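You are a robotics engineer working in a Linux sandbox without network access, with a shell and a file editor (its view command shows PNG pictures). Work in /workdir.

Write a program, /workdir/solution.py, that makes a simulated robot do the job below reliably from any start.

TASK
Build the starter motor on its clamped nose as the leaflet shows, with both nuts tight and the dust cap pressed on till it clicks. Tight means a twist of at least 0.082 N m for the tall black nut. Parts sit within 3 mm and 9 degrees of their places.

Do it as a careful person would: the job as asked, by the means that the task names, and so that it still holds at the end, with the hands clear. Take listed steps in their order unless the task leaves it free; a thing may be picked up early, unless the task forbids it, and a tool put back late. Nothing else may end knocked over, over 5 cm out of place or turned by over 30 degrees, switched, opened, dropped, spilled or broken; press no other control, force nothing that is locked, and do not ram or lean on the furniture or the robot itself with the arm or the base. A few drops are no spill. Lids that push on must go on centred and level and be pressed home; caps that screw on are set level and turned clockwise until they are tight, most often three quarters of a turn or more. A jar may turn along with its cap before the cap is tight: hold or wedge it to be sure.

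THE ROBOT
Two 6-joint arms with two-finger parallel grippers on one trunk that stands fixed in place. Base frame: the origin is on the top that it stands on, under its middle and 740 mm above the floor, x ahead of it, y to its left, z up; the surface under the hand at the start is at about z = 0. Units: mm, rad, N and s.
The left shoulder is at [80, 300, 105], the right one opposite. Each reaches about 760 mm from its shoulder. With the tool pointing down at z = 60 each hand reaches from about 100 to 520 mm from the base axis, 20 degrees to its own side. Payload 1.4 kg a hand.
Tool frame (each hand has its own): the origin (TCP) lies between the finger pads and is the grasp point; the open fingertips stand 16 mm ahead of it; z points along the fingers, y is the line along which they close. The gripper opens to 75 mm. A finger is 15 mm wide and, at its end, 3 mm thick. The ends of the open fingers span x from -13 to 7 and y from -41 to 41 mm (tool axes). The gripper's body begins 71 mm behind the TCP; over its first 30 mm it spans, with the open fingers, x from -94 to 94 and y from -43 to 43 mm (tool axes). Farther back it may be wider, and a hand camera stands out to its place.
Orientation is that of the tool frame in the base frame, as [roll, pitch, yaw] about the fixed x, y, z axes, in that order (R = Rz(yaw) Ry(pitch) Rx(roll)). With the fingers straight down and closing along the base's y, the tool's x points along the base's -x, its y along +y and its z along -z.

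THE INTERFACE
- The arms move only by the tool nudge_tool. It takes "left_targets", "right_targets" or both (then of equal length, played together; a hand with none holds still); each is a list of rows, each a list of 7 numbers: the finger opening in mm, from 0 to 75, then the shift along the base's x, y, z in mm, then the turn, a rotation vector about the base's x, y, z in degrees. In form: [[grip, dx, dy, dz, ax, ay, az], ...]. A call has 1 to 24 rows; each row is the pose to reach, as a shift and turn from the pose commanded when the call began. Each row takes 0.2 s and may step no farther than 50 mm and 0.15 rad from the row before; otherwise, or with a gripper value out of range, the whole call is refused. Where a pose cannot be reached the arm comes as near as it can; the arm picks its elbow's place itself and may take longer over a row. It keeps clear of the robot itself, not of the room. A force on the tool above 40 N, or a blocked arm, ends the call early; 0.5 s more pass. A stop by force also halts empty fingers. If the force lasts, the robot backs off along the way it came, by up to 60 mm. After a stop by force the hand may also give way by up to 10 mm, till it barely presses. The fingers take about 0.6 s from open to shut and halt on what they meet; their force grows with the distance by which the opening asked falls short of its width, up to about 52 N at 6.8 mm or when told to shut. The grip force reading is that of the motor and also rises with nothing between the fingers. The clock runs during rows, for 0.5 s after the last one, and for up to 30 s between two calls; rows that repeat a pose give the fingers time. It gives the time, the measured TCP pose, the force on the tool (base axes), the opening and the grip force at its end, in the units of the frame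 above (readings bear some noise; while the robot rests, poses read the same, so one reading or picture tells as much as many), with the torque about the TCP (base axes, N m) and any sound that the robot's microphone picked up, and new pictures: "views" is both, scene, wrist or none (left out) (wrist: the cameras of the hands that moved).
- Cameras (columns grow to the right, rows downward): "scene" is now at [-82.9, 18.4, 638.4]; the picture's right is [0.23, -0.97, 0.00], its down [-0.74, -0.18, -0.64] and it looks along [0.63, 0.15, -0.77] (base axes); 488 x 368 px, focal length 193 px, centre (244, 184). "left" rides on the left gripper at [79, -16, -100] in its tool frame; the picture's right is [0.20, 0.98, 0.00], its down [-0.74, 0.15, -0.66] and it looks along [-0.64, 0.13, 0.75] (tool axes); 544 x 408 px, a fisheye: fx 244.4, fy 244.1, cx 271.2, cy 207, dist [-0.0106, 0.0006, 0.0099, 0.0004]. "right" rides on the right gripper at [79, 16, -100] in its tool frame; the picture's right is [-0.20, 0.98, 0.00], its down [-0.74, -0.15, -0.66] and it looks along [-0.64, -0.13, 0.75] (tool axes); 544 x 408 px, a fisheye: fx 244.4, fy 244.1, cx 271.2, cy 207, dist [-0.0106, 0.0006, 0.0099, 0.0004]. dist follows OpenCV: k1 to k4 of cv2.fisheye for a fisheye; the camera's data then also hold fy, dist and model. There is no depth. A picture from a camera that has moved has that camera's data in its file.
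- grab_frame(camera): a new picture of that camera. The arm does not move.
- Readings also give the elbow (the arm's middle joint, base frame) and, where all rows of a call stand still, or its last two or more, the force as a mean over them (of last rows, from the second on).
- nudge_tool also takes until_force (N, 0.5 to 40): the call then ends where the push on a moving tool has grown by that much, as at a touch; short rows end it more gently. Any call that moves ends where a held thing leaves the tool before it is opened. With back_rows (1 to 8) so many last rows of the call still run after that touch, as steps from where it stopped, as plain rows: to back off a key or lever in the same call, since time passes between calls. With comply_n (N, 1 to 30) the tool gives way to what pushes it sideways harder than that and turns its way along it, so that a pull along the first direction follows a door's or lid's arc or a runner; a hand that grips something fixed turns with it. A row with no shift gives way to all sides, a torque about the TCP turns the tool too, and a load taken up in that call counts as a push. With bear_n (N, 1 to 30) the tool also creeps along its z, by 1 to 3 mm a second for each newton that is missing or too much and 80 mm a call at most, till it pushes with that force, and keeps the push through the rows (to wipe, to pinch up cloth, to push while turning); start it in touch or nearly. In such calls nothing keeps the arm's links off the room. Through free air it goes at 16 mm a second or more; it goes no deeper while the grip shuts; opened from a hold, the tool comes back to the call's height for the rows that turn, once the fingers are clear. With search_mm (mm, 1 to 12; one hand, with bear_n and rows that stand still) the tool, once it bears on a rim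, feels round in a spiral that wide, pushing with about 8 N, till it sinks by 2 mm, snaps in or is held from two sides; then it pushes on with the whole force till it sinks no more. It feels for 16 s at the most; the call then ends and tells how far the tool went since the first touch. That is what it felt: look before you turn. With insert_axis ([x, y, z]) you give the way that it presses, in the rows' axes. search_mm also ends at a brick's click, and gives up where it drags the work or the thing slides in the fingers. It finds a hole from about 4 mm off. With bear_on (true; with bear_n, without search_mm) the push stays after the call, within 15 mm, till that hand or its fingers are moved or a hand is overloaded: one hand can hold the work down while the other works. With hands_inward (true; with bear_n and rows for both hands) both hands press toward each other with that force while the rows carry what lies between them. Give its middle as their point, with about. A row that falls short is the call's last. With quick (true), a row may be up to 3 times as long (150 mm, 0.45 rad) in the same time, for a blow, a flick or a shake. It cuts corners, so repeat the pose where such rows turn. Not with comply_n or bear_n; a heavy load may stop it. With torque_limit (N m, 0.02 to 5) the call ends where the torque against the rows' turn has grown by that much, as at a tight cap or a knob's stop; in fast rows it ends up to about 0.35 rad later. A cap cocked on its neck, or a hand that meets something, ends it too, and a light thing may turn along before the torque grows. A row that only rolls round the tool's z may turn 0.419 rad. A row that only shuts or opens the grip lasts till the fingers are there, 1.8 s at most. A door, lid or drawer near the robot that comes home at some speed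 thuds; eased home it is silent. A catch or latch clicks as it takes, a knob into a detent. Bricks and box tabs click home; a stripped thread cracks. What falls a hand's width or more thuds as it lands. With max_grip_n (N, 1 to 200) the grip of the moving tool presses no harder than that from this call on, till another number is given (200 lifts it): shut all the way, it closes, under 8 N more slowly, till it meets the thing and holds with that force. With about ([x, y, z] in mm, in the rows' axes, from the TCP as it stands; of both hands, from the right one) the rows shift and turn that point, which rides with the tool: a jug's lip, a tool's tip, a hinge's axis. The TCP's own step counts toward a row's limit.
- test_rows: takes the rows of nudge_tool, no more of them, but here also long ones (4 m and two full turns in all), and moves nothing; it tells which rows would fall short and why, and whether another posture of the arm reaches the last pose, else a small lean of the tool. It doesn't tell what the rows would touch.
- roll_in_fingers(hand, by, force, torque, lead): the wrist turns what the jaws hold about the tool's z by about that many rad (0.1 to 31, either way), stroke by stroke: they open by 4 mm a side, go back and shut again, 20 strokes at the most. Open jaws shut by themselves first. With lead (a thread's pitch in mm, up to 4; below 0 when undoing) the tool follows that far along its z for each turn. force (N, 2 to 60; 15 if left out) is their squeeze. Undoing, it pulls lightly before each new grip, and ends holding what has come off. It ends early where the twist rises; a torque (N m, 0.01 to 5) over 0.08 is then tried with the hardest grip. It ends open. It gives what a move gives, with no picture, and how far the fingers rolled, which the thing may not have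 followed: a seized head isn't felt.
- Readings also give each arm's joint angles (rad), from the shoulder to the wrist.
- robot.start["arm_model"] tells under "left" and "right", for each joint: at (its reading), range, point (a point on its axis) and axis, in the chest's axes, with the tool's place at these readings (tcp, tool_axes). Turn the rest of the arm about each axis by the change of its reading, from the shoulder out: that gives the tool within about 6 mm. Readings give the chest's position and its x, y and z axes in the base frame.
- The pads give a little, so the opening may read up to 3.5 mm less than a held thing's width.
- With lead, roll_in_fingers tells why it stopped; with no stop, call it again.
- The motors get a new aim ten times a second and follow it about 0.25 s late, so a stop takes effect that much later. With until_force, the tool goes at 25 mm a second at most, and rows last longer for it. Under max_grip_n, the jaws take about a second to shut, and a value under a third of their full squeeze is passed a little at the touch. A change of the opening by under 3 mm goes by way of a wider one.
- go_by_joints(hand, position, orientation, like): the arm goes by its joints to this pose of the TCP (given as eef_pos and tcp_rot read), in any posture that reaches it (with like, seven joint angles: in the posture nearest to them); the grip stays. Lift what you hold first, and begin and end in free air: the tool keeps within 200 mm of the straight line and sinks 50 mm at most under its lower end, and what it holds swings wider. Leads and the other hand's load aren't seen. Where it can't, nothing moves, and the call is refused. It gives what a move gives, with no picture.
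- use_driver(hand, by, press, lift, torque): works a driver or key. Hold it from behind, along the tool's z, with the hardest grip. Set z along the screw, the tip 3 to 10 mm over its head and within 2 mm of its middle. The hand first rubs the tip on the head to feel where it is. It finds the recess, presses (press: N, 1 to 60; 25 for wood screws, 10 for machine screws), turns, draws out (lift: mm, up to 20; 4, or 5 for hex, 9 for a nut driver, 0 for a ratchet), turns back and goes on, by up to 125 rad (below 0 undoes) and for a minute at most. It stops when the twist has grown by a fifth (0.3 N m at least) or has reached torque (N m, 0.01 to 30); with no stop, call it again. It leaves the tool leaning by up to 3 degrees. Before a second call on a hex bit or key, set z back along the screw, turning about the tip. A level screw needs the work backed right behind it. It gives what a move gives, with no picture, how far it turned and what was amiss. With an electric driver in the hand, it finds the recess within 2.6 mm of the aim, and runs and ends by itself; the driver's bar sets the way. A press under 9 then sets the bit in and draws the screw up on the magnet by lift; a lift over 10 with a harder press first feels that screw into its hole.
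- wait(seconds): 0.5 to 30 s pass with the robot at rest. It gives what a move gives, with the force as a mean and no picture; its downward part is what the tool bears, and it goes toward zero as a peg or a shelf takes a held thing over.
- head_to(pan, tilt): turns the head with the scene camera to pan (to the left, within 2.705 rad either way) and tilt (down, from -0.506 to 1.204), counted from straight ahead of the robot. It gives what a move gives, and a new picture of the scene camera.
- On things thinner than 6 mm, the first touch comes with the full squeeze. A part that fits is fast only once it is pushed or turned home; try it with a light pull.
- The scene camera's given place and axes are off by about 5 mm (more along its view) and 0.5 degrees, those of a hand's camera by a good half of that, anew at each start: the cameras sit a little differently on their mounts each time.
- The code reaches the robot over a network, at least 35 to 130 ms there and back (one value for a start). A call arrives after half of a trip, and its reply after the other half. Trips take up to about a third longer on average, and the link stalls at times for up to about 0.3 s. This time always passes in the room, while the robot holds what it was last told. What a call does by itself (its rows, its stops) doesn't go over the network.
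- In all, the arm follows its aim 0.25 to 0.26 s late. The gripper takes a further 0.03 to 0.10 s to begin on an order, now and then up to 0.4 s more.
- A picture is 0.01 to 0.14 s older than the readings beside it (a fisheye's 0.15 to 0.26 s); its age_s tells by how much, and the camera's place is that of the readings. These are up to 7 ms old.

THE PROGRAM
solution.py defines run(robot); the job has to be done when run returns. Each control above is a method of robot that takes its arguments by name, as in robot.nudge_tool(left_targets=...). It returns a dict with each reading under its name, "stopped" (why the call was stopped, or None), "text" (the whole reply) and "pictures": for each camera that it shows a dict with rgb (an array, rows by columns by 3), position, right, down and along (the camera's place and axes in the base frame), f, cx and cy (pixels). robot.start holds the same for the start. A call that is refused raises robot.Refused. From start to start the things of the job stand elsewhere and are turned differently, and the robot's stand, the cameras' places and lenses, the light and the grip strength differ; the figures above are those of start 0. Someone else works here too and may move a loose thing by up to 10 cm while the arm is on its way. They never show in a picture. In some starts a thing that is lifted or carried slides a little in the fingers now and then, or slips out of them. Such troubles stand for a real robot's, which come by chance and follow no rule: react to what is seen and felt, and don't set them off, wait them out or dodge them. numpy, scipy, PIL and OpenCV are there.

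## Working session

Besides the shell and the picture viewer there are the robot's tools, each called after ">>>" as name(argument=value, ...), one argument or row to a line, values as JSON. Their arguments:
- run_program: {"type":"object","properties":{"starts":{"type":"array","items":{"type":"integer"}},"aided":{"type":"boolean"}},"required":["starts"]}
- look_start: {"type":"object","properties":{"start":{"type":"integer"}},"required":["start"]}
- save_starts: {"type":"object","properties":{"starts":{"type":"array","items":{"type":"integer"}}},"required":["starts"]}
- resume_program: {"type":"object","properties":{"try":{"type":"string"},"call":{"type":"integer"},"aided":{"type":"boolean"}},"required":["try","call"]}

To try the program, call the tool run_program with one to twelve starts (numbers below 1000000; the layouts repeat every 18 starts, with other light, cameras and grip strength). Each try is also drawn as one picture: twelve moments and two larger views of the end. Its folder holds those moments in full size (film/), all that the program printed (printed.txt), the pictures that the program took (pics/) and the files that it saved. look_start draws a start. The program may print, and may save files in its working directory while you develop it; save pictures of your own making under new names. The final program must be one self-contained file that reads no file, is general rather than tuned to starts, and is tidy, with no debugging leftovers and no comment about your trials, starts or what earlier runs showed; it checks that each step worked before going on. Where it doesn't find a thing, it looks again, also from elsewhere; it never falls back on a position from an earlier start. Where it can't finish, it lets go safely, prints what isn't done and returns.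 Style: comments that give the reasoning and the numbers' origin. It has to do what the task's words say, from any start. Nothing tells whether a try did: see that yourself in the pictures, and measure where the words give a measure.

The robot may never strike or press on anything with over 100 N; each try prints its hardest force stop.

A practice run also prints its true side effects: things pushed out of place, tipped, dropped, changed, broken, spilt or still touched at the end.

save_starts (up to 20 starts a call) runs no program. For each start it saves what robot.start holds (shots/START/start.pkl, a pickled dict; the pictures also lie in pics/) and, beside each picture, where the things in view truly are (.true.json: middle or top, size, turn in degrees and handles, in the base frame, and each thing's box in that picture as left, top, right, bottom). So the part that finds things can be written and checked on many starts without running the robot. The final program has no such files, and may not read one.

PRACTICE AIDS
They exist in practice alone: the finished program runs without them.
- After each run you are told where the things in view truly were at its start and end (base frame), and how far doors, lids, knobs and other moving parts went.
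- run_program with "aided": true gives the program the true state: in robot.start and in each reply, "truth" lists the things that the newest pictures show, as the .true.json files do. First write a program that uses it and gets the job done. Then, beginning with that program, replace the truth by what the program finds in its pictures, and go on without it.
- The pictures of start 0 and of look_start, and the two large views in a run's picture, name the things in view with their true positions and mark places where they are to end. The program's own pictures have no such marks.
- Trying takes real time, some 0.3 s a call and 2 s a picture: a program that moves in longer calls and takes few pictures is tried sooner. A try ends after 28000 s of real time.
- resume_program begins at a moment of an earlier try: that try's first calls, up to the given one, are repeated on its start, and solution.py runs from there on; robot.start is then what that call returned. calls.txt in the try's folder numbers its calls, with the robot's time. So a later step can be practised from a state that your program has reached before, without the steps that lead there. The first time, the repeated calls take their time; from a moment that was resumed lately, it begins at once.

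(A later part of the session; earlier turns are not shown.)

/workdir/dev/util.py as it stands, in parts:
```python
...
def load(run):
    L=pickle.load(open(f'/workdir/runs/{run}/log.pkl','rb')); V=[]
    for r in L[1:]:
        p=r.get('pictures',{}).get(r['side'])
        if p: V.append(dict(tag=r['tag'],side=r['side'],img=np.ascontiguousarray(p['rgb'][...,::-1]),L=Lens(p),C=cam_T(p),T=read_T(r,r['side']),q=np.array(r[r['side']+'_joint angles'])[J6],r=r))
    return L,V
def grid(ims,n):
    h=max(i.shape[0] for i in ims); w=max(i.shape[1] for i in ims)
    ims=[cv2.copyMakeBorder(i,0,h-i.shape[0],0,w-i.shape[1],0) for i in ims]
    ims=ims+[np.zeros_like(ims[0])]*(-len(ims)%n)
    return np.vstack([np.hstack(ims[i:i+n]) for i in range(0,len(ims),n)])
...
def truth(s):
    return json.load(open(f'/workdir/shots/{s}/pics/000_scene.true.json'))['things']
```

```bash
cd /workdir/dev && cat ba.py errmodel.py shp.py
```

```text
from util import *
import scipy.sparse as sp, scipy.sparse.linalg as spl, time
def gripmask(V,side):
    A=np.array([cv2.cvtColor(v['img'],cv2.COLOR_BGR2GRAY) for v in V if v['side']==side and v['tag']!='grip'],float)
    med=np.median(A,0); ref=np.median(med[20:140,150:400])
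    m=(med>0.62*ref).astype(np.uint8); m[305:]=0
    return cv2.erode(m,np.ones((11,11),np.uint8),borderValue=0)
X0,X1,Y0,Y1=0,680,-520,400
def orth(v,things):
    X,Y=np.meshgrid(np.arange(X0,X1+1,8.),np.arange(Y0,Y1+1,8.),indexing='ij')
    X,Y=np.meshgrid(np.arange(X0,X1,1.),np.arange(Y0,Y1,1.),indexing='ij')
    P=apply(inv(v['E']),np.stack([X,Y,0*X],-1)).astype(np.float32); uv=v['L'].project(P).astype(np.float32)
    D=np.linalg.norm(P,axis=-1); res=D*D/v['E'][2,3]/244
    m=v['mask'].copy()
    for t in things:
        s=np.array(t['size'])/2+3; c=np.array([[a,b,d] for a in(-1,0,1) for b in(-1,0,1) for d in(-1,0,1)])*s
        Q=apply(inv(v['E']),c@Rz(np.radians(t['yaw'])).T+t['centre'])
        Q=Q[Q[:,2]>0]
        if len(Q)>2: cv2.fillConvexPoly(m,cv2.convexHull(v['L'].project(Q).astype(np.int32)),0)
    g=np.log(v['img'].astype(np.float32).mean(2)+5)
    o=cv2.remap(cv2.GaussianBlur(g,(0,0),.6),uv[...,0],uv[...,1],cv2.INTER_LINEAR)
    M=(cv2.remap(m,uv[...,0],uv[...,1],cv2.INTER_NEAREST)>0)&(res<2.6)&(Y<375)&(Y>-350)&((X<545)|(Y<-200))&~((X<90)&(np.abs(Y)>190))
    M=M.astype(np.float32)
    b=lambda s:cv2.GaussianBlur(o*M,(0,0),s)/(cv2.GaussianBlur(M,(0,0),s)+1e-4)
    return (b(1.3)-b(6))*M,M,res
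def match(V,things,S,H=18):
    O=[orth(v,things) for v in V]
    ok=[cv2.erode(o[1],np.ones((2*H+1,2*H+1)),borderValue=0) for o in O]
    obs=[];pts=[]
    for x in range(H+S,X1-X0-H-S-1,16):
      for y in range(H+S,Y1-Y0-H-S-1,16):
        I=[i for i in range(len(V)) if ok[i][x,y]]
        if len(I)<2: continue
        r=min(I,key=lambda i:O[i][2][x,y]); t=O[r][0][x-H:x+H+1,y-H:y+H+1]; tr=[(r,x,y,.9)]
        for i in I:
            if i==r: continue
            c=cv2.matchTemplate(O[i][0][x-H-S:x+H+S+1,y-H-S:y+H+S+1],t,cv2.TM_CCOEFF_NORMED)
            a,b=np.unravel_index(c.argmax(),c.shape)
            if c[a,b]<.62 or min(a,b)==0 or max(a,b)==2*S: continue
            g=np.array([c[a+1,b]-c[a-1,b],c[a,b+1]-c[a,b-1]])/2; xy=(c[a+1,b+1]+c[a-1,b-1]-c[a+1,b-1]-c[a-1,b+1])/4
            Hs=np.array([[c[a+1,b]+c[a-1,b]-2*c[a,b],xy],[xy,c[a,b+1]+c[a,b-1]-2*c[a,b]]])
            if np.linalg.det(Hs)<1e-5: continue
            d=-np.linalg.solve(Hs,g)
            if np.abs(d).max()<1: tr.append((i,x+a-S+d[0],y+b-S+d[1],c[a,b]))
        if len(tr)>1:
            for i,a,b,c in tr: obs.append((i,len(pts),*apply(inv(V[i]['E']),[a+X0,b+Y0,0]),c))
            pts.append([x+X0,y+Y0])
    return np.array(obs),np.array(pts,float)
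def solve(V,obs,pts,sc):
    ci=obs[:,0].astype(int); pi=obs[:,1].astype(int); ray=obs[:,2:5]; n=len(V); m=len(obs)
    for it in range(14):
        E=np.array([v['E'] for v in V]); d=np.einsum('nij,nj->ni',E[ci,:3,:3],ray); d*=(-E[ci,2,3]/d[:,2])[:,None]
        e=(E[ci,:3,3]+d)[:,:2]-pts[pi]
        A=np.zeros((m,2,3)); A[:,0,0]=A[:,1,1]=1; A[:,:,2]=-d[:,:2]/d[:,2:]
        Jc=np.concatenate([A,np.cross(d[:,None,:],A)],2)
        s=max(sc,sc*8*.6**it); w=np.sqrt(1/(1+(e**2).sum(1)/s**2))/s
        rows=np.arange(2*m).reshape(m,2)
        J=sp.coo_matrix((np.r_[(Jc*w[:,None,None]).ravel(),-np.repeat(w,2)],(np.r_[np.repeat(rows.ravel(),6),rows.ravel()],np.r_[(ci[:,None,None]*6+np.arange(6)+np.zeros((1,2,1),int)).ravel(),(6*n+pi[:,None]*2+np.arange(2)).ravel()])),shape=(2*m,6*n+2*len(pts))).tocsr()
        pw=np.r_[np.tile([1/10]*3+[1/.06]*3,n),np.zeros(2*len(pts))]**2
        pe=np.r_[np.concatenate([np.r_[v['E'][:3,3]-v['C'][:3,3],rotvec(v['E'][:3,:3]@v['C'][:3,:3].T)] for v in V]),np.zeros(2*len(pts))]
        Hh=(J.T@J+sp.diags(pw+1e-9)).tocsc()
        dx=-spl.spsolve(Hh,J.T@(e*w[:,None]).ravel()+pw*pe)
        for i,v in enumerate(V):
            v['E']=pose(rot(dx[6*i+3:6*i+6])@v['E'][:3,:3],v['E'][:3,3]+dx[6*i:6*i+3])
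        pts+=dx[6*n:].reshape(-1,2)
    en=np.linalg.norm(e,axis=1)
    for i,v in enumerate(V): v['n']=int(((ci==i)&(en<.7)).sum()); v['H']=Hh[6*i:6*i+6,6*i:6*i+6].toarray()
    print(m,len(pts),'med',np.median(en).round(3),'inl',(en<1).mean().round(2))
if __name__=='__main__':
    s=int(sys.argv[1]); L,V=load(f'004_start{s}')
    things=L[0]['truth']+[dict(centre=[348,30,25],size=[100,125,50],yaw=0),dict(centre=[348,30,70],size=[14,90,140],yaw=0),dict(centre=[378,185,16],size=[66,66,32],yaw=0)]
    things=[dict(t,size=[70,30,30]) if 'washer' in t.get('name','') else t for t in things]
    mk={x:gripmask(V,x) for x in('left','right')}
    V=[v for v in V if v['tag']!='grip']
    for v in V: v['mask']=mk[v['side']]; v['E']=v['C'].copy()
    for S,sc in((26,1.5),(14,.6),(4,.3)):
        t=time.time(); obs,pts=match(V,things,S); solve(V,obs,pts,sc)
    print([v['n'] for v in V])
    pickle.dump((L[0],V),open(f'/workdir/tmp/ba{s}.pkl','wb'))
from ba import *
import os
from scipy.optimize import minimize
def reduced(V,obs,pts,s=.2):
    ci=obs[:,0].astype(int); pi=obs[:,1].astype(int); ray=obs[:,2:5]; n=len(V); m=len(obs)
    E=np.array([v['E'] for v in V]); d=np.einsum('nij,nj->ni',E[ci,:3,:3],ray); d*=(-E[ci,2,3]/d[:,2])[:,None]
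    X=(E[ci,:3,3]+d)[:,:2]; w=np.ones(m)
    for it in range(10):
        pts=np.stack([np.bincount(pi,w*w*X[:,k])/np.bincount(pi,w*w) for k in(0,1)],1); e=X-pts[pi]; w=1/(1+(e**2).sum(1)/.5**2)/s/2.2
    A=np.zeros((m,2,3)); A[:,0,0]=A[:,1,1]=1; A[:,:,2]=-d[:,:2]/d[:,2:]
    Jc=np.concatenate([A,np.cross(d[:,None,:],A)],2); rows=np.arange(2*m).reshape(m,2)
    J=sp.coo_matrix((np.r_[(Jc*w[:,None,None]).ravel(),-np.repeat(w,2)],(np.r_[np.repeat(rows.ravel(),6),rows.ravel()],np.r_[(ci[:,None,None]*6+np.arange(6)+np.zeros((1,2,1),int)).ravel(),(6*n+pi[:,None]*2+np.arange(2)).ravel()])),shape=(2*m,6*n+2*len(pts))).tocsr()
    H=(J.T@J).toarray(); g=J.T@(e*w[:,None]).ravel(); k=6*n; Di=1/np.diag(H)[k:]
    S=H[:k,:k]-(H[:k,k:]*Di)@H[k:,:k]; g=g[:k]-(H[:k,k:]*Di)@g[k:]
    sc=np.tile([1,1,1,1/200,1/200,1/200],n); l,U=np.linalg.eigh(S*sc*sc[:,None]); ok=l>1e-3
    W=(U[:,ok]*np.sqrt(l[ok])).T/sc; r0=(U[:,ok]/np.sqrt(l[ok])).T@(g*sc)
    return W,r0
def torques(K,q):
    T,P,A=K.fk(q,True)
    coms=[(1,1.3,(P[1]+P[2])/2),(2,.9,(P[2]+P[3])/2),(3,.46,(P[3]+P[4])/2),(4,.37,P[5]),(5,.8,apply(T,[-25,0,-95]))]
    return np.array([sum(np.cross(c-P[i],[0,0,-9.81e-3*m])@A[i] for l,m,c in coms if l>=i) for i in range(6)])
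G=dict(off=(6,.02),flex=(2,.002),flexw=(3,.01),play=(3,.005),dirn0=(1,.002),dirn=(2,.002),dirw=(3,.002),gain=(6,.005),sq=(6,.003),h2=(12,.002),camp=(3,2),camr=(3,.005),basep=(3,8),baser=(2,.004),linkp=(15,.5),linkr=(15,.002))
sl={};o=0
for k,(n,s) in G.items(): sl[k]=slice(o,o+n); o+=n
NP=o
def model(K,v,p,t0):
    q=v['qq']; t=v['tau']; x=q-[0,.3,1.6,1,1.57,0]
    dq=p[sl['off']]+p[sl['gain']]*np.sin(x)+p[sl['sq']]*(np.cos(x)-1)+(p[sl['h2']].reshape(2,6)*[np.sin(2*x),np.cos(2*x)]).sum(0)
    dq[1:3]+=p[sl['flex']]*t[1:3]; dq[3:]+=p[sl['flexw']]*t[3:]+p[sl['play']]*np.tanh(t[3:]/t0)
    dq+=np.r_[p[sl['dirn0']],p[sl['dirn']],p[sl['dirw']]]*v['dir']
    T=pose(rot(np.r_[p[sl['baser']],0])); T[:3,3]=K.pt[0]-T[:3,:3]@K.pt[0]+p[sl['basep']]
    for i in range(6):
        R=rot(K.ax[i]*(q[i]+dq[i]-K.q0[i])); tt=0
        if i: R=rot(p[sl['linkr']][3*i-3:3*i])@R; tt=p[sl['linkp']][3*i-3:3*i]
        T=T@pose(R,K.pt[i]-R@K.pt[i]+tt)
    return T@K.T0@v['X']@pose(rot(p[sl['camr']]),p[sl['camp']])
def prep(s):
    st,V=pickle.load(open(f'../tmp/ba{s}.pkl','rb'))
    things=st['truth']+[dict(centre=[348,30,25],size=[100,125,50],yaw=0),dict(centre=[348,30,70],size=[14,90,140],yaw=0),dict(centre=[378,185,16],size=[66,66,32],yaw=0)]
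    things=[dict(t,size=[70,30,30]) if 'washer' in t.get('name','') else t for t in things]
    if os.path.exists(f'../tmp/V{s}.pkl'):
        OFF=pickle.load(open('../tmp/off.pkl','rb'))
        for v,w in zip(V,pickle.load(open(f'../tmp/V{s}.pkl','rb'))):
            m=OFF[s,v['side']]; c=np.array([300,150 if v['side']=='left' else -150,0]); R=Rz(m[1,0])
            v['E']=inv(pose(R,np.r_[m[:,:2]@c[:2]+m[:,2],0]-R@c))@w['E']; v['C0']=v['C']; v['C']=v['E'].copy()
        solve(V,*match(V,things,12),.6); solve(V,*match(V,things,5),.3)
        for v in V: v['C']=v['C0']
    W,r0=reduced(V,*match(V,things,4))
    K={x:Kin(st,x) for x in('left','right')}
    for x in K:
        Xs=[inv(v['T'])@v['C'] for v in V if v['side']==x]
        X=pose(Ro.from_matrix([a[:3,:3] for a in Xs]).mean().as_matrix(),np.mean([a[:3,3] for a in Xs],0)); last=K[x].q0
        for v in V:
            if v['side']==x:
                v['X']=X; v['qq']=K[x].ik(v['C']@inv(X),v['q']); v['tau']=torques(K[x],v['qq']); v['dir']=np.tanh((v['qq']-last)/.02); last=v['qq']
    return K,V,W,r0
def lin(D,t0,sig):
    K,V,W,r0=D; p=np.zeros(2*NP)
    def xi(v,p):
        M=model(K[v['side']],v,p,t0); return np.r_[M[:3,3]-v['E'][:3,3],rotvec(M[:3,:3]@v['E'][:3,:3].T)]
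    for it in range(2):
        J=np.zeros((6*len(V),2*NP)); e=np.zeros(6*len(V))
        for i,v in enumerate(V):
            o=NP*(v['side']=='right'); pp=p[o:o+NP]; e[6*i:6*i+6]=b=xi(v,pp)
            for k in range(NP):
                d=pp.copy(); d[k]+=1e-5; J[6*i:6*i+6,o+k]=(xi(v,d)-b)/1e-5
        A=W@J; y=-(W@(e-J@p)+r0); p=np.linalg.solve(A.T@A+np.diag(1/sig**2),A.T@y)
    N=np.zeros((6*len(V),6*len(V)))
    for i,v in enumerate(V):
        T,P,Ax=K[v['side']].fk(v['qq'],True); N[6*i:6*i+6,6*i:6*i+6]=np.vstack([np.cross(Ax,v['E'][:3,3]-P).T,Ax.T])
    return A,y,W@N
def sigs(h): return np.tile(np.concatenate([[x]*n for x,(n,_) in zip(h,G.values())]),2)
if __name__=='__main__':
    Ds=[prep(s) for s in(0,3,7,11)]
    h0=np.log([s for n,s in G.values()]+[.001]*6+[1])
    for t0 in (.1,):
        Ls=[lin(D,t0,sigs(np.exp(h0))) for D in Ds]
        def cov(A,N,h): return (A*sigs(h)**2)@A.T+(N*np.tile(h[-7:-1],N.shape[1]//6)**2)@N.T+h[-1]**2*np.eye(len(A))
        def nll(lh):
            h=np.exp(lh); t=0
            for A,y,N in Ls:
                c=np.linalg.cholesky(cov(A,N,h)); z=np.linalg.solve(c,y); t+=.5*z@z+np.log(np.diag(c)).sum()
            return t+.02*((lh-h0)**2).sum()
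        r=minimize(nll,h0,method='L-BFGS-B',options=dict(maxiter=30)); h=np.exp(r.x)
        print(t0,r.fun,dict(zip(list(G)+['n0','n1','n2','n3','n4','n5','obs'],h.round(4).tolist())))
    for A,y,N in Ls:
        p=sigs(h)**2*(A.T@np.linalg.solve(cov(A,N,h),y))
        for o in(0,NP): print({k:(p[o:o+NP][sl[k]]*(1 if k[-1]=='p' else 1000)).round(1).tolist() for k in('off','flex','flexw','play','basep','baser','camp','camr')})
from util import *
def outline(cs,step=1.0):
    a=np.linspace(0,2*np.pi,181)[:-1]+1e-3; n=np.c_[np.cos(a),np.sin(a)]; cs=np.array(cs,float)
    i=(n@cs[:,:2].T+cs[:,2]).argmax(1); P=cs[i,:2]+cs[i,2:]*n
    P=P[np.linalg.norm(P-np.roll(P,1,0),axis=1)>1e-6]
    return P
def resample(P,step=1.0):
    Q=np.vstack([P,P[:1]]); d=np.diff(Q,axis=0); l=np.linalg.norm(d,axis=1); s=np.r_[0,np.cumsum(l)]
    n=max(16,int(s[-1]/step/8)*8); t=(np.arange(n)+.5)*s[-1]/n; i=np.searchsorted(s,t)-1
    return Q[i]+d[i]*((t-s[i])/l[i])[:,None],d[i]/l[i][:,None]
class Prism:
    def __init__(s,cs,z0,z1,holes=(),rings=(),bottom=True):
        if np.isscalar(cs): cs=[(0,0,cs)]
        s.poly=outline(cs); s.z0=z0; s.z1=z1; s.holes=[(0,0,h) if np.isscalar(h) else h for h in holes]; s.sharp=cs[0][2]==0
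        d=np.roll(s.poly,-1,0)-s.poly; n=np.c_[d[:,1],-d[:,0]]/np.linalg.norm(d,axis=1)[:,None]
        s.N=np.vstack([np.c_[n,0*n[:,0]],[0,0,1],[0,0,-1]]); s.D=np.r_[(n*s.poly).sum(1),z1,-z0]
        P=[];Tn=[]
        for c,zs in [(s.poly,(z0,z1) if bottom else (z1,))]+[(outline([h]),(z0,z1)) for h in s.holes]+[(outline([(0,0,r)]),(z1,)) for r in rings]:
            p,t=resample(c)
            for z in zs: P.append(np.c_[p,np.full(len(p),z)]); Tn.append(np.c_[t,0*t[:,0]])
        s.P=np.vstack(P); s.T=np.vstack(Tn)
    def edges(s,eye):
        if s.sharp: c=s.poly
        else:
            d=s.poly-eye[:2]; m=d.mean(0); a=np.arctan2(m[0]*d[:,1]-m[1]*d[:,0],d@m); c=s.poly[[a.argmin(),a.argmax()]]
        n=int((s.z1-s.z0)/3+.37)*3; z=s.z0+(np.arange(n)+.5)/max(n,1)*(s.z1-s.z0)
        V=np.c_[np.repeat(c,n,0),np.tile(z,len(c))]
        return np.vstack([s.P,V]),np.vstack([s.T,np.tile([0,0,1.],(len(V),1))])
    def hides(s,P,eye):
        a=P@s.N.T-s.D+.03; b=(eye-P)@s.N.T
        with np.errstate(all='ignore'): t=-a/b
        t0=np.where(b<0,t,0).max(1).clip(0); t1=np.where(b>0,t,1).min(1); h=t0<t1
        for x,y,r in s.holes:
            h&=~np.all([np.linalg.norm((P+(eye-P)*t[:,None])[:,:2]-(x,y),axis=1)<r+.03 for t in(t0,t1)],0)
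        return h
def all_edges(S,eye):
    e=[s.edges(eye) for s in S]; return np.vstack([x[0] for x in e]),np.vstack([x[1] for x in e])
def visible(S,P,eye): return ~np.any([s.hides(P,eye) for s in S],0)
def box(x0,x1,y0,y1,a=0): return [(*(Rz(a)[:2,:2]@(x,y)),0) for x in(x0,x1) for y in(y0,y1)]
def dia(R,a,r): return [(0,0,R),(a,0,r),(-a,0,r)]
def two(a,r): return [(a,0,r),(-a,0,r)]
M={
'large black bearing':(dict(R=13,h=10,r=5.3,s0=7.3,s1=11),lambda R,h,r,s0,s1:[Prism(R,0,h,[r],[s0,s1])]),
'small blue bearing':(dict(R=11,h=9,r=4.3,s0=6,s1=9),lambda R,h,r,s0,s1:[Prism(R,0,h,[r],[s0,s1])]),
'green starter gasket':(dict(R=28,a=36,e=7.5,z0=11,z1=13,r=20.5,b=36,s=3.8),lambda R,a,e,z0,z1,r,b,s:[Prism(dia(R,a,e),z0,z1,[r]+two(b,s))]),
'black magnet can':(dict(R=27,h=50,r=20),lambda R,h,r:[Prism(R,0,h,[r])]),
'brown brush plate':(dict(R=28.4,a=36,e=7.5,t=3,r=11.5,b=36,s=3.8,h=9,w=4.6,W=6.1,x0=13,x1=23.5,x2=25),lambda R,a,e,t,r,b,s,h,w,W,x0,x1,x2:[Prism(dia(R,a,e),0,t,[r]+two(b,s))]+[Prism(box(*B,np.pi/4+k*np.pi/2),t,h) for k in range(4) for B in((x0,x2,w,W),(x0,x2,-W,-w),(x1,x2,-W,W))]),
'alloy end cover':(dict(R=28.4,a=36,e=9,z0=18,z1=24,b=36,s=3.8,Rb=28,Ro=14,Ri=11.6,h=27,zp=21,r=5),lambda R,a,e,z0,z1,b,s,Rb,Ro,Ri,h,zp,r:[Prism(dia(R,a,e),z0,z1,[Ri]+two(b,s)),Prism(Rb,0,zp,[r]),Prism(Ro,z1,h,[Ri])]),
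'orange dust cap':(dict(R=16.5,h=14),lambda R,h:[Prism(R,0,h)]),
'carbon brush':(dict(a=6,b=4,h=15),lambda a,b,h:[Prism(box(-a,a,-b,b),0,h)]),
'tall black nut':(dict(R=6.9,h=11,r=3.2),lambda R,h,r:[Prism([(R*np.sin(k*np.pi/3),R*np.cos(k*np.pi/3),0) for k in range(6)],0,h,[r])]),
'steel stud washer':(dict(R=8.3,z0=14,z1=16,r=3.7,p=5,n=2.3,zn=17,zs=3),lambda R,z0,z1,r,p,n,zn,zs:[Prism(R,z0,z1,[r]),Prism(p,zs,z0),Prism(n,z0,zn)]),
'red thrust washer':(dict(R=8.8,z0=14,z1=16,r=4.7,p=5,n=2.3,zn=17,zs=3),lambda R,z0,z1,r,p,n,zn,zs:[Prism(R,z0,z1,[r]),Prism(p,zs,z0),Prism(n,z0,zn)]),
'armature holder':(dict(a=30,h=32,r=5.6),lambda a,h,r:[Prism(box(-a,a,-a,a),0,h,[r])]),
'starter armature':(dict(r0=4.7,z1=35,R=18.3,z2=59,z3=71,Rc=10,z4=86,r1=3.6,h=107),lambda r0,z1,R,z2,z3,Rc,z4,r1,h:[Prism(r0,0,z1-7),Prism(R,z1,z2),Prism(Rc,z3,z4,bottom=False),Prism(r1,z4,h)]),
'nose':(dict(A=60,B=45,t=6,Rc=30,zc=21,Rb=25,z0=43,z1=49,R=28.4,a=36,e=9,Ro=19.4,Ri=13.6,h=52,zp=46,r=5.6,b=36,s=3,zs=145,zt=128),lambda A,B,t,Rc,zc,Rb,z0,z1,R,a,e,Ro,Ri,h,zp,r,b,s,zs,zt:[Prism(box(-A,A,-B,B),0,t),Prism(Rc,t,zc),Prism(Rb,zc,zp,[r]),Prism(dia(R,a,e),z0,z1,[Ri+1]),Prism(Ro,z1,h,[Ri+1]),Prism(Ro,zp,h,[Ri])]+[Prism([c],*z) for c in two(b,s) for z in((z1,zt),(zt,zs))]),
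}
def find(img,uv,n,w):
    s=np.arange(-w-1,w+1.01,.5); q=(uv[:,None]+n[:,None]*s[None,:,None]).astype(np.float32)
    p=cv2.remap(img,q[...,0],q[...,1],cv2.INTER_CUBIC); g=np.linalg.norm(p[:,2:]-p[:,:-2],axis=2); s=s[2:-2]
    c=g[:,1:-1]; sc=c*(c>=g[:,2:])*(c>=g[:,:-2])*np.exp(-.5*(s/w/.6)**2); i=sc.argmax(1); k=np.arange(len(i))
    a,b,c=g[k,i],g[k,i+1],g[k,i+2]
    return s[i]+.5*np.clip(.5*(a-c)/(a-2*b+c-1e-6),-1,1),b*(sc.max(1)>0)
VV={s:pickle.load(open(f'/workdir/tmp/W{s}.pkl','rb')) for s in(0,3,7,11)}
def fit(name,init={},fixed=(),ws=(6,5,4,3,3,2,2,1.5,1.5,1.5),show=6,px=280):
    d,f=M[name]; d={**d,**init}; keys=list(d); inst=[]
    for s in VV:
        for t in truth(s)+[dict(name='nose',centre=[348,30,40],yaw=90,size=[90,90,150])]+([dict(name='armature holder',centre=[378,185,16],yaw=90,size=[60,60,32])] if s else []):
            if t['name']==name:
                vs=[]
                for v in VV[s]:
                    c=apply(inv(v['E']),t['centre']); u=v['L'].project(c).astype(int)
                    if np.linalg.norm(c)<(240 if max(t['size'])>50 else 190) and 0<=u[0]<544 and 0<=u[1]<408 and v['mask'][u[1],u[0]]: vs.append(v)
                if len(vs)>1: inst.append((t,vs))
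    x=np.r_[list(d.values()),np.concatenate([[*t['centre'][:2],np.radians(t['yaw'])] for t,_ in inst])].astype(float); x0=x.copy(); nk=len(keys)
    def pr(S,x,j,v):
        T=inv(v['E'])@pose(Rz(x[nk+3*j+2]),[*x[nk+3*j:nk+3*j+2],0]); eye=inv(T)[:3,3]; P,Tn=all_edges(S,eye)
        return v['L'].project(apply(T,P)),P,Tn,T,eye
    for it,w in enumerate(ws):
        S=f(*x[:nk]); SS=[f(*(x[:nk]+1e-4*np.eye(nk)[k])) for k in range(nk)]
        pw=np.r_[[1e6 if(k in fixed or it<2) else 1 for k in keys],np.tile([.01,.01,100],len(inst))]; H=np.diag(pw); g=pw*(x0-x); res=[]
        for j,(t,vs) in enumerate(inst):
            for v in vs:
                uv,P,Tn,T,eye=pr(S,x,j,v); tt=v['L'].project(apply(T,P+.01*Tn))-uv; n=tt[:,::-1]*[1,-1]/np.linalg.norm(tt,axis=1)[:,None]
                u=uv.round().astype(int).clip(0,[543,407]); ok=visible(S,P,eye)&(v['mask'][u[:,1],u[:,0]]>0)
                if ok.sum()<5: continue
                e,st=find(v['img'].astype(np.float32),uv[ok],n[ok],w); J=np.zeros((ok.sum(),len(x)))
                for k in list(range(nk))+[nk+3*j+i for i in range(3)]:
                    u2=pr(SS[k] if k<nk else S,x+1e-4*np.eye(len(x))[k],j,v)[0]
                    if len(u2)==len(uv): J[:,k]=np.clip(((u2-uv)*n).sum(1)[ok]/1e-4,-200,200)*(np.linalg.norm(u2-uv,axis=1)[ok]<.03)
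                wt=st**2/(st**2+15**2)/(1+(e/(w*.3))**2)**2; H+=J.T@(J*wt[:,None]); g+=J.T@(wt*e); res+=list(e[st>15])
        x+=np.linalg.solve(H,g)*1.3
    if len(ws): print(name,sum(len(v) for _,v in inst),'med',np.median(np.abs(res)).round(2),{k:round(float(a),2) for k,a in zip(keys,x)},(x-x0)[nk:].reshape(-1,3)[:4].round(2).tolist())
    S=f(*x[:nk]); out=[]
    for j,(t,vs) in enumerate(inst):
        for v in vs:
            uv,P,Tn,T,eye=pr(S,x,j,v); c=[*x[nk+3*j:nk+3*j+2],t['centre'][2]+(20 if name=='nose' else 0)]
            o,p=look(v['img'],v['L'],v['E'],c,max(t['size'])*.5+5,px); sc=(o.max(2)<8).mean()*600+np.linalg.norm(eye)+(eye[2] if 'starter a' in name else 0)
            for q in p(apply(v['E']@T,P[visible(S,P,eye)])): cv2.circle(o,tuple((q*8).astype(int)),3,(0,255,0) if 'green' not in name else (0,0,255),-1,cv2.LINE_8,3)
            out.append((sc,o))
    return [o for _,o in sorted(out,key=lambda a:a[0])[:show]]
if __name__=='__main__':
    ims=[]
    for n in M:
        if n not in('nose','starter armature'): ims+=fit(n,show=2)
    cv2.imwrite('../tmp/a.png',grid(ims,6))
    cv2.imwrite('../tmp/b.png',grid(fit('nose',ws=(6,5),show=3,px=560)+fit('starter armature',ws=(6,5),show=3,px=560),3))
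```

View /workdir/start0/pics/000_scene.png

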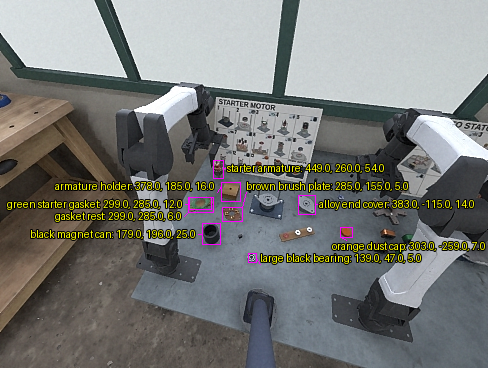

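```bash
cd /workdir/dev && export OMP_NUM_THREADS=1 && df -h /workdir /tmp | tail -2 && python -c "
from util import *
for s in range(18):
    T=truth(s)
    print(s,' '.join('%s(%d,%d,%d)'%(''.join(w[:2] for w in t['name'].split()[-2:]),*t['centre'][:2],t['yaw']) for t in T))
print(truth(0))
"
```

```text
/dev/vda        252G  2.5G   79G   4% /
/dev/vda        252G  2.5G   79G   4% /
0 blbe(139,47,107) stga(299,285,-53) star(449,260,-116) maca(179,196,-141) brpl(285,155,-111) cabr(530,-155,-92) cabr(506,-309,-94) enco(383,-115,37) blbe(459,-254,140) stwa(258,-92,-62) stwa(278,-131,-62) blnu(404,111,-113) blnu(594,-311,-128) duca(303,-259,-56) arho(378,185,-90) gare(299,285,-53)
1 blbe(125,-66,-37) stga(171,252,-88) star(347,213,93) maca(416,293,-90) brpl(159,124,100) cabr(364,123,154) cabr(13,-154,-126) cabr(366,-242,-29) thwa(274,-111,-104) enco(372,-124,-67) blbe(366,-284,37) stwa(263,-153,-104) stwa(253,-196,-104) blnu(337,33,157) blnu(528,-243,148) duca(94,-141,137)
2 blbe(449,161,49) stga(257,391,-106) star(275,264,-108) maca(167,180,177) brpl(471,285,95) cabr(345,-117,-34) cabr(322,290,-176) cabr(352,26,58) enco(240,78,-83) blbe(489,45,124) stwa(278,-53,-113) blnu(389,-188,-75) blnu(307,-226,122) duca(469,-112,109) arho(378,285,-90) fico(435,-326,-76)
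3 blbe(492,-8,-117) stga(220,289,-110) star(282,-57,-28) maca(194,184,105) brpl(396,288,-164) cabr(340,-281,-113) cabr(281,-162,57) cabr(297,110,111) thwa(394,-89,-123) enco(135,-51,-51) blbe(487,-92,79) stwa(370,-127,-123) stwa(347,-164,-123) blnu(500,127,24) blnu(550,-218,106) duca(227,-158,-86)
4 blbe(254,-119,-170) stga(336,291,-94) star(314,-55,-120) maca(489,309,-81) brpl(158,117,145) cabr(434,-33,-160) cabr(369,-83,-79) thwa(314,-141,-84) enco(446,-108,-40) blbe(105,-67,179) stwa(318,-185,-84) stwa(323,-229,-84) blnu(308,116,90) duca(433,-238,-92) gare(336,291,-94) arho(378,185,-90)
5 blbe(368,293,115) stga(246,288,-93) star(314,-25,-164) maca(478,-51,-175) brpl(145,0,-52) cabr(403,-94,-135) thwa(253,-100,-75) enco(435,-174,151) blbe(464,55,-95) stwa(265,-143,-75) stwa(276,-185,-75) blnu(472,-272,-59) blnu(437,130,51) duca(170,-186,171) arho(378,185,-90) lico(323,-395,177)
6 blbe(433,-30,128) stga(310,299,-89) star(265,22,137) maca(508,319,-65) brpl(107,148,35) cabr(415,-239,141) cabr(492,74,64) cabr(360,110,8) cabr(319,-270,104) thwa(281,-102,-117) enco(433,-144,-150) blbe(498,-315,-30) stwa(260,-141,-117) stwa(240,-180,-117) blnu(431,97,149) blnu(326,120,128)
7 blbe(240,158,-173) stga(248,273,-89) star(480,83,150) maca(444,292,-163) brpl(478,191,-79) cabr(420,-195,133) cabr(596,-242,106) cabr(410,13,166) cabr(264,102,81) thwa(258,-144,-85) enco(424,-121,-88) stwa(262,-188,-85) stwa(266,-231,-85) blnu(478,-78,-31) blnu(447,4,148) duca(495,-26,169)
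8 blbe(200,485,-14) stga(268,558,-90) star(431,170,-50) maca(108,535,50) brpl(198,383,-41) cabr(499,41,136) cabr(464,309,2) cabr(274,383,159) thwa(352,127,-94) enco(125,163,65) blbe(420,89,54) stwa(350,83,-94) stwa(347,39,-94) blnu(285,480,51) blnu(452,21,138) duca(322,193,112)
9 blbe(255,177,150) stga(158,158,-103) star(408,39,-49) maca(555,316,161) brpl(495,-6,-114) cabr(305,-190,153) cabr(373,-101,40) cabr(501,-183,-16) cabr(256,-74,139) thwa(412,-155,-87) enco(149,24,-128) blbe(498,-270,142) stwa(414,-199,-87) stwa(417,-243,-87) blnu(303,-116,-72) blnu(307,-255,69)
10 blbe(492,152,-83) stga(191,176,-122) star(306,81,157) maca(397,298,99) brpl(250,-98,0) cabr(318,-324,61) cabr(504,-259,-44) thwa(426,-78,-98) enco(207,-205,17) blbe(496,-153,-172) stwa(419,-122,-98) stwa(413,-165,-98) blnu(290,-215,7) duca(464,25,-58) arho(378,185,-90) lico(323,-395,177)
11 blbe(139,169,48) stga(281,284,-69) star(186,-13,102) maca(461,163,106) brpl(252,124,-177) cabr(350,268,21) cabr(238,-308,-79) cabr(471,-218,47) thwa(324,-108,-93) enco(198,-147,-24) blbe(392,-183,87) stwa(322,-152,-93) stwa(319,-196,-93) blnu(407,-228,-32) blnu(612,-248,-166) duca(366,-315,-91)
12 blbe(190,186,159) stga(279,355,-98) star(261,215,158) maca(435,392,75) brpl(167,280,102) cabr(398,-153,174) cabr(497,13,-23) cabr(436,-26,-136) cabr(460,-110,143) thwa(376,17,-118) enco(470,136,-34) blbe(309,-214,54) stwa(355,-22,-118) stwa(335,-61,-118) blnu(249,145,133) blnu(481,-48,-32)
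13 blbe(249,48,40) stga(272,253,-111) star(402,305,18) maca(531,361,134) brpl(457,17,96) cabr(313,137,-163) cabr(384,-311,-55) cabr(292,-55,-151) cabr(332,-120,-149) enco(436,-103,-76) blbe(175,-324,112) blnu(334,-233,92) duca(397,-193,122) arho(378,185,-90) lico(323,-395,177) fico(435,-426,-76)
14 blbe(425,105,134) stga(181,295,-97) star(384,13,1) maca(414,260,-164) brpl(506,347,91) cabr(359,166,20) cabr(345,-48,-117) cabr(415,-185,-178) thwa(300,-76,-97) enco(422,-114,-174) blbe(184,-5,-7) stwa(294,-119,-97) stwa(289,-163,-97) blnu(380,-179,-172) duca(496,-256,-164) fico(385,-376,-76)
15 blbe(334,-78,-129) stga(298,288,-60) star(378,89,-118) maca(267,174,-74) brpl(451,279,-98) cabr(479,36,98) cabr(442,162,132) cabr(325,-238,119) cabr(380,-170,154) enco(199,56,-140) blbe(495,-286,25) stwa(257,-149,-68) stwa(273,-189,-68) blnu(425,-180,27) blnu(346,-199,-117) duca(382,-249,-154)
16 blbe(330,-96,-161) stga(262,256,-98) star(484,198,131) maca(268,136,-82) brpl(372,303,-25) cabr(483,-17,9) cabr(359,-187,-175) enco(496,-257,-144) blbe(432,-47,110) blnu(377,120,-15) duca(318,-151,-77) arho(378,185,-90) lico(323,-395,177) fico(435,-426,-76) lico(263,-360,174) gare(262,256,-98)
17 blbe(140,-30,125) stga(286,299,-84) star(336,-28,-48) maca(130,207,25) brpl(427,153,87) cabr(384,-29,69) cabr(451,-68,-105) cabr(305,120,-154) cabr(432,46,-129) thwa(353,-163,-77) enco(196,98,-167) blbe(195,-240,53) stwa(362,-205,-77) stwa(372,-248,-77) blnu(251,-102,57) duca(279,-242,-68)
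[{'name': 'large black bearing', 'centre': [139.0, 47.0, 5.0], 'size': [26.0, 26.0, 10.0], 'yaw': 107.0, 'tilt': 0, 'foot_top_z': [0.0, 10.0], 'box': [248, 253, 256, 262]}, {'name': 'green starter gasket', 'centre': [299.0, 285.0, 12.0], 'size': [87.0, 56.0, 2.0], 'yaw': -53.0, 'tilt': 0, 'foot_top_z': [11.0, 13.0], 'box': [189, 197, 211, 209]}, {'name': 'starter armature', 'centre': [449.0, 260.0, 54.0], 'size': [37.0, 37.0, 107.0], 'yaw': -116.0, 'tilt': 0, 'foot_top_z': [0.0, 107.0], 'box': [213, 160, 223, 178]}, {'name': 'black magnet can', 'centre': [179.0, 196.0, 25.0], 'size': [54.0, 54.0, 50.0], 'yaw': -141.0, 'tilt': 0, 'foot_top_z': [0.0, 50.0], 'box': [202, 223, 220, 244]}, {'name': 'brown brush plate', 'centre': [285.0, 155.0, 5.0], 'size': [87.0, 57.0, 9.0], 'yaw': -111.0, 'tilt': 0, 'foot_top_z': [0.0, 9.0], 'box': [222, 207, 242, 221]}, {'name': 'carbon brush', 'centre': [530.0, -155.0, 8.0], 'size': [12.0, 8.0, 15.0], 'yaw': -92.0, 'tilt': 0, 'foot_top_z': [0.0, 15.0]}, {'name': 'carbon brush', 'centre': [506.0, -309.0, 8.0], 'size': [12.0, 8.0, 15.0], 'yaw': -94.0, 'tilt': 0, 'foot_top_z': [0.0, 15.0]}, {'name': 'alloy end cover', 'centre': [383.0, -115.0, 14.0], 'size': [90.0, 57.0, 27.0], 'yaw': 37.0, 'tilt': 0, 'foot_top_z': [0.0, 27.0], 'box': [298, 195, 315, 214]}, {'name': 'small blue bearing', 'centre': [459.0, -254.0, 5.0], 'size': [22.0, 22.0, 9.0], 'yaw': 140.0, 'tilt': 0, 'foot_top_z': [0.0, 9.0]}, {'name': 'steel stud washer', 'centre': [258.0, -92.0, 15.0], 'size': [17.0, 16.0, 2.0], 'yaw': -62.0, 'tilt': 0, 'foot_top_z': [14.0, 16.0]}, {'name': 'steel stud washer', 'centre': [278.0, -131.0, 15.0], 'size': [17.0, 16.0, 2.0], 'yaw': -62.0, 'tilt': 0, 'foot_top_z': [14.0, 16.0]}, {'name': 'tall black nut', 'centre': [404.0, 111.0, 6.0], 'size':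 [12.0, 14.0, 11.0], 'yaw': -113.0, 'tilt': 0, 'foot_top_z': [0.0, 11.0]}, {'name': 'tall black nut', 'centre': [594.0, -311.0, 6.0], 'size': [12.0, 14.0, 11.0], 'yaw': -128.0, 'tilt': 0, 'foot_top_z': [0.0, 11.0]}, {'name': 'orange dust cap', 'centre': [303.0, -259.0, 7.0], 'size': [33.0, 33.0, 14.0], 'yaw': -56.0, 'tilt': 0, 'foot_top_z': [0.0, 14.0], 'box': [340, 227, 352, 237]}, {'name': 'armature holder', 'centre': [378.0, 185.0, 16.0], 'size': [60.0, 60.0, 32.0], 'yaw': -90.0, 'tilt': 0, 'foot_top_z': [0.0, 32.0], 'box': [221, 182, 240, 201]}, {'name': 'gasket rest', 'centre': [299.0, 285.0, 6.0], 'size': [92.0, 40.0, 11.0], 'yaw': -53.0, 'tilt': 0, 'foot_top_z': [0.0, 11.0], 'box': [188, 197, 213, 212]}]
```

```bash
cd /workdir/dev && export OMP_NUM_THREADS=1 && python -c "
from util import *
W=pickle.load(open('../tmp/W7.pkl','rb'))
print([v['tag'][:8] for v in W])
cv2.imwrite('../tmp/a.png',grid([cv2.rotate(v['img'],cv2.ROTATE_180) for v in W[::5]][:9],3))
"
```

```text
['still', 'large bl', 'large bl', 'large bl', 'large bl', 'green st', 'green st', 'green st', 'green st', 'starter ', 'starter ', 'black ma', 'black ma', 'black ma', 'black ma', 'carbon b', 'carbon b', 'carbon b', 'carbon b', 'studs', 'studs', 'studs', 'studs', 'home', 'still', 'red thru', 'red thru', 'red thru', 'red thru', 'alloy en', 'alloy en', 'alloy en', 'alloy en', 'steel st', 'steel st', 'steel st', 'steel st', 'studs', 'studs', 'studs', 'studs', 'home']
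```

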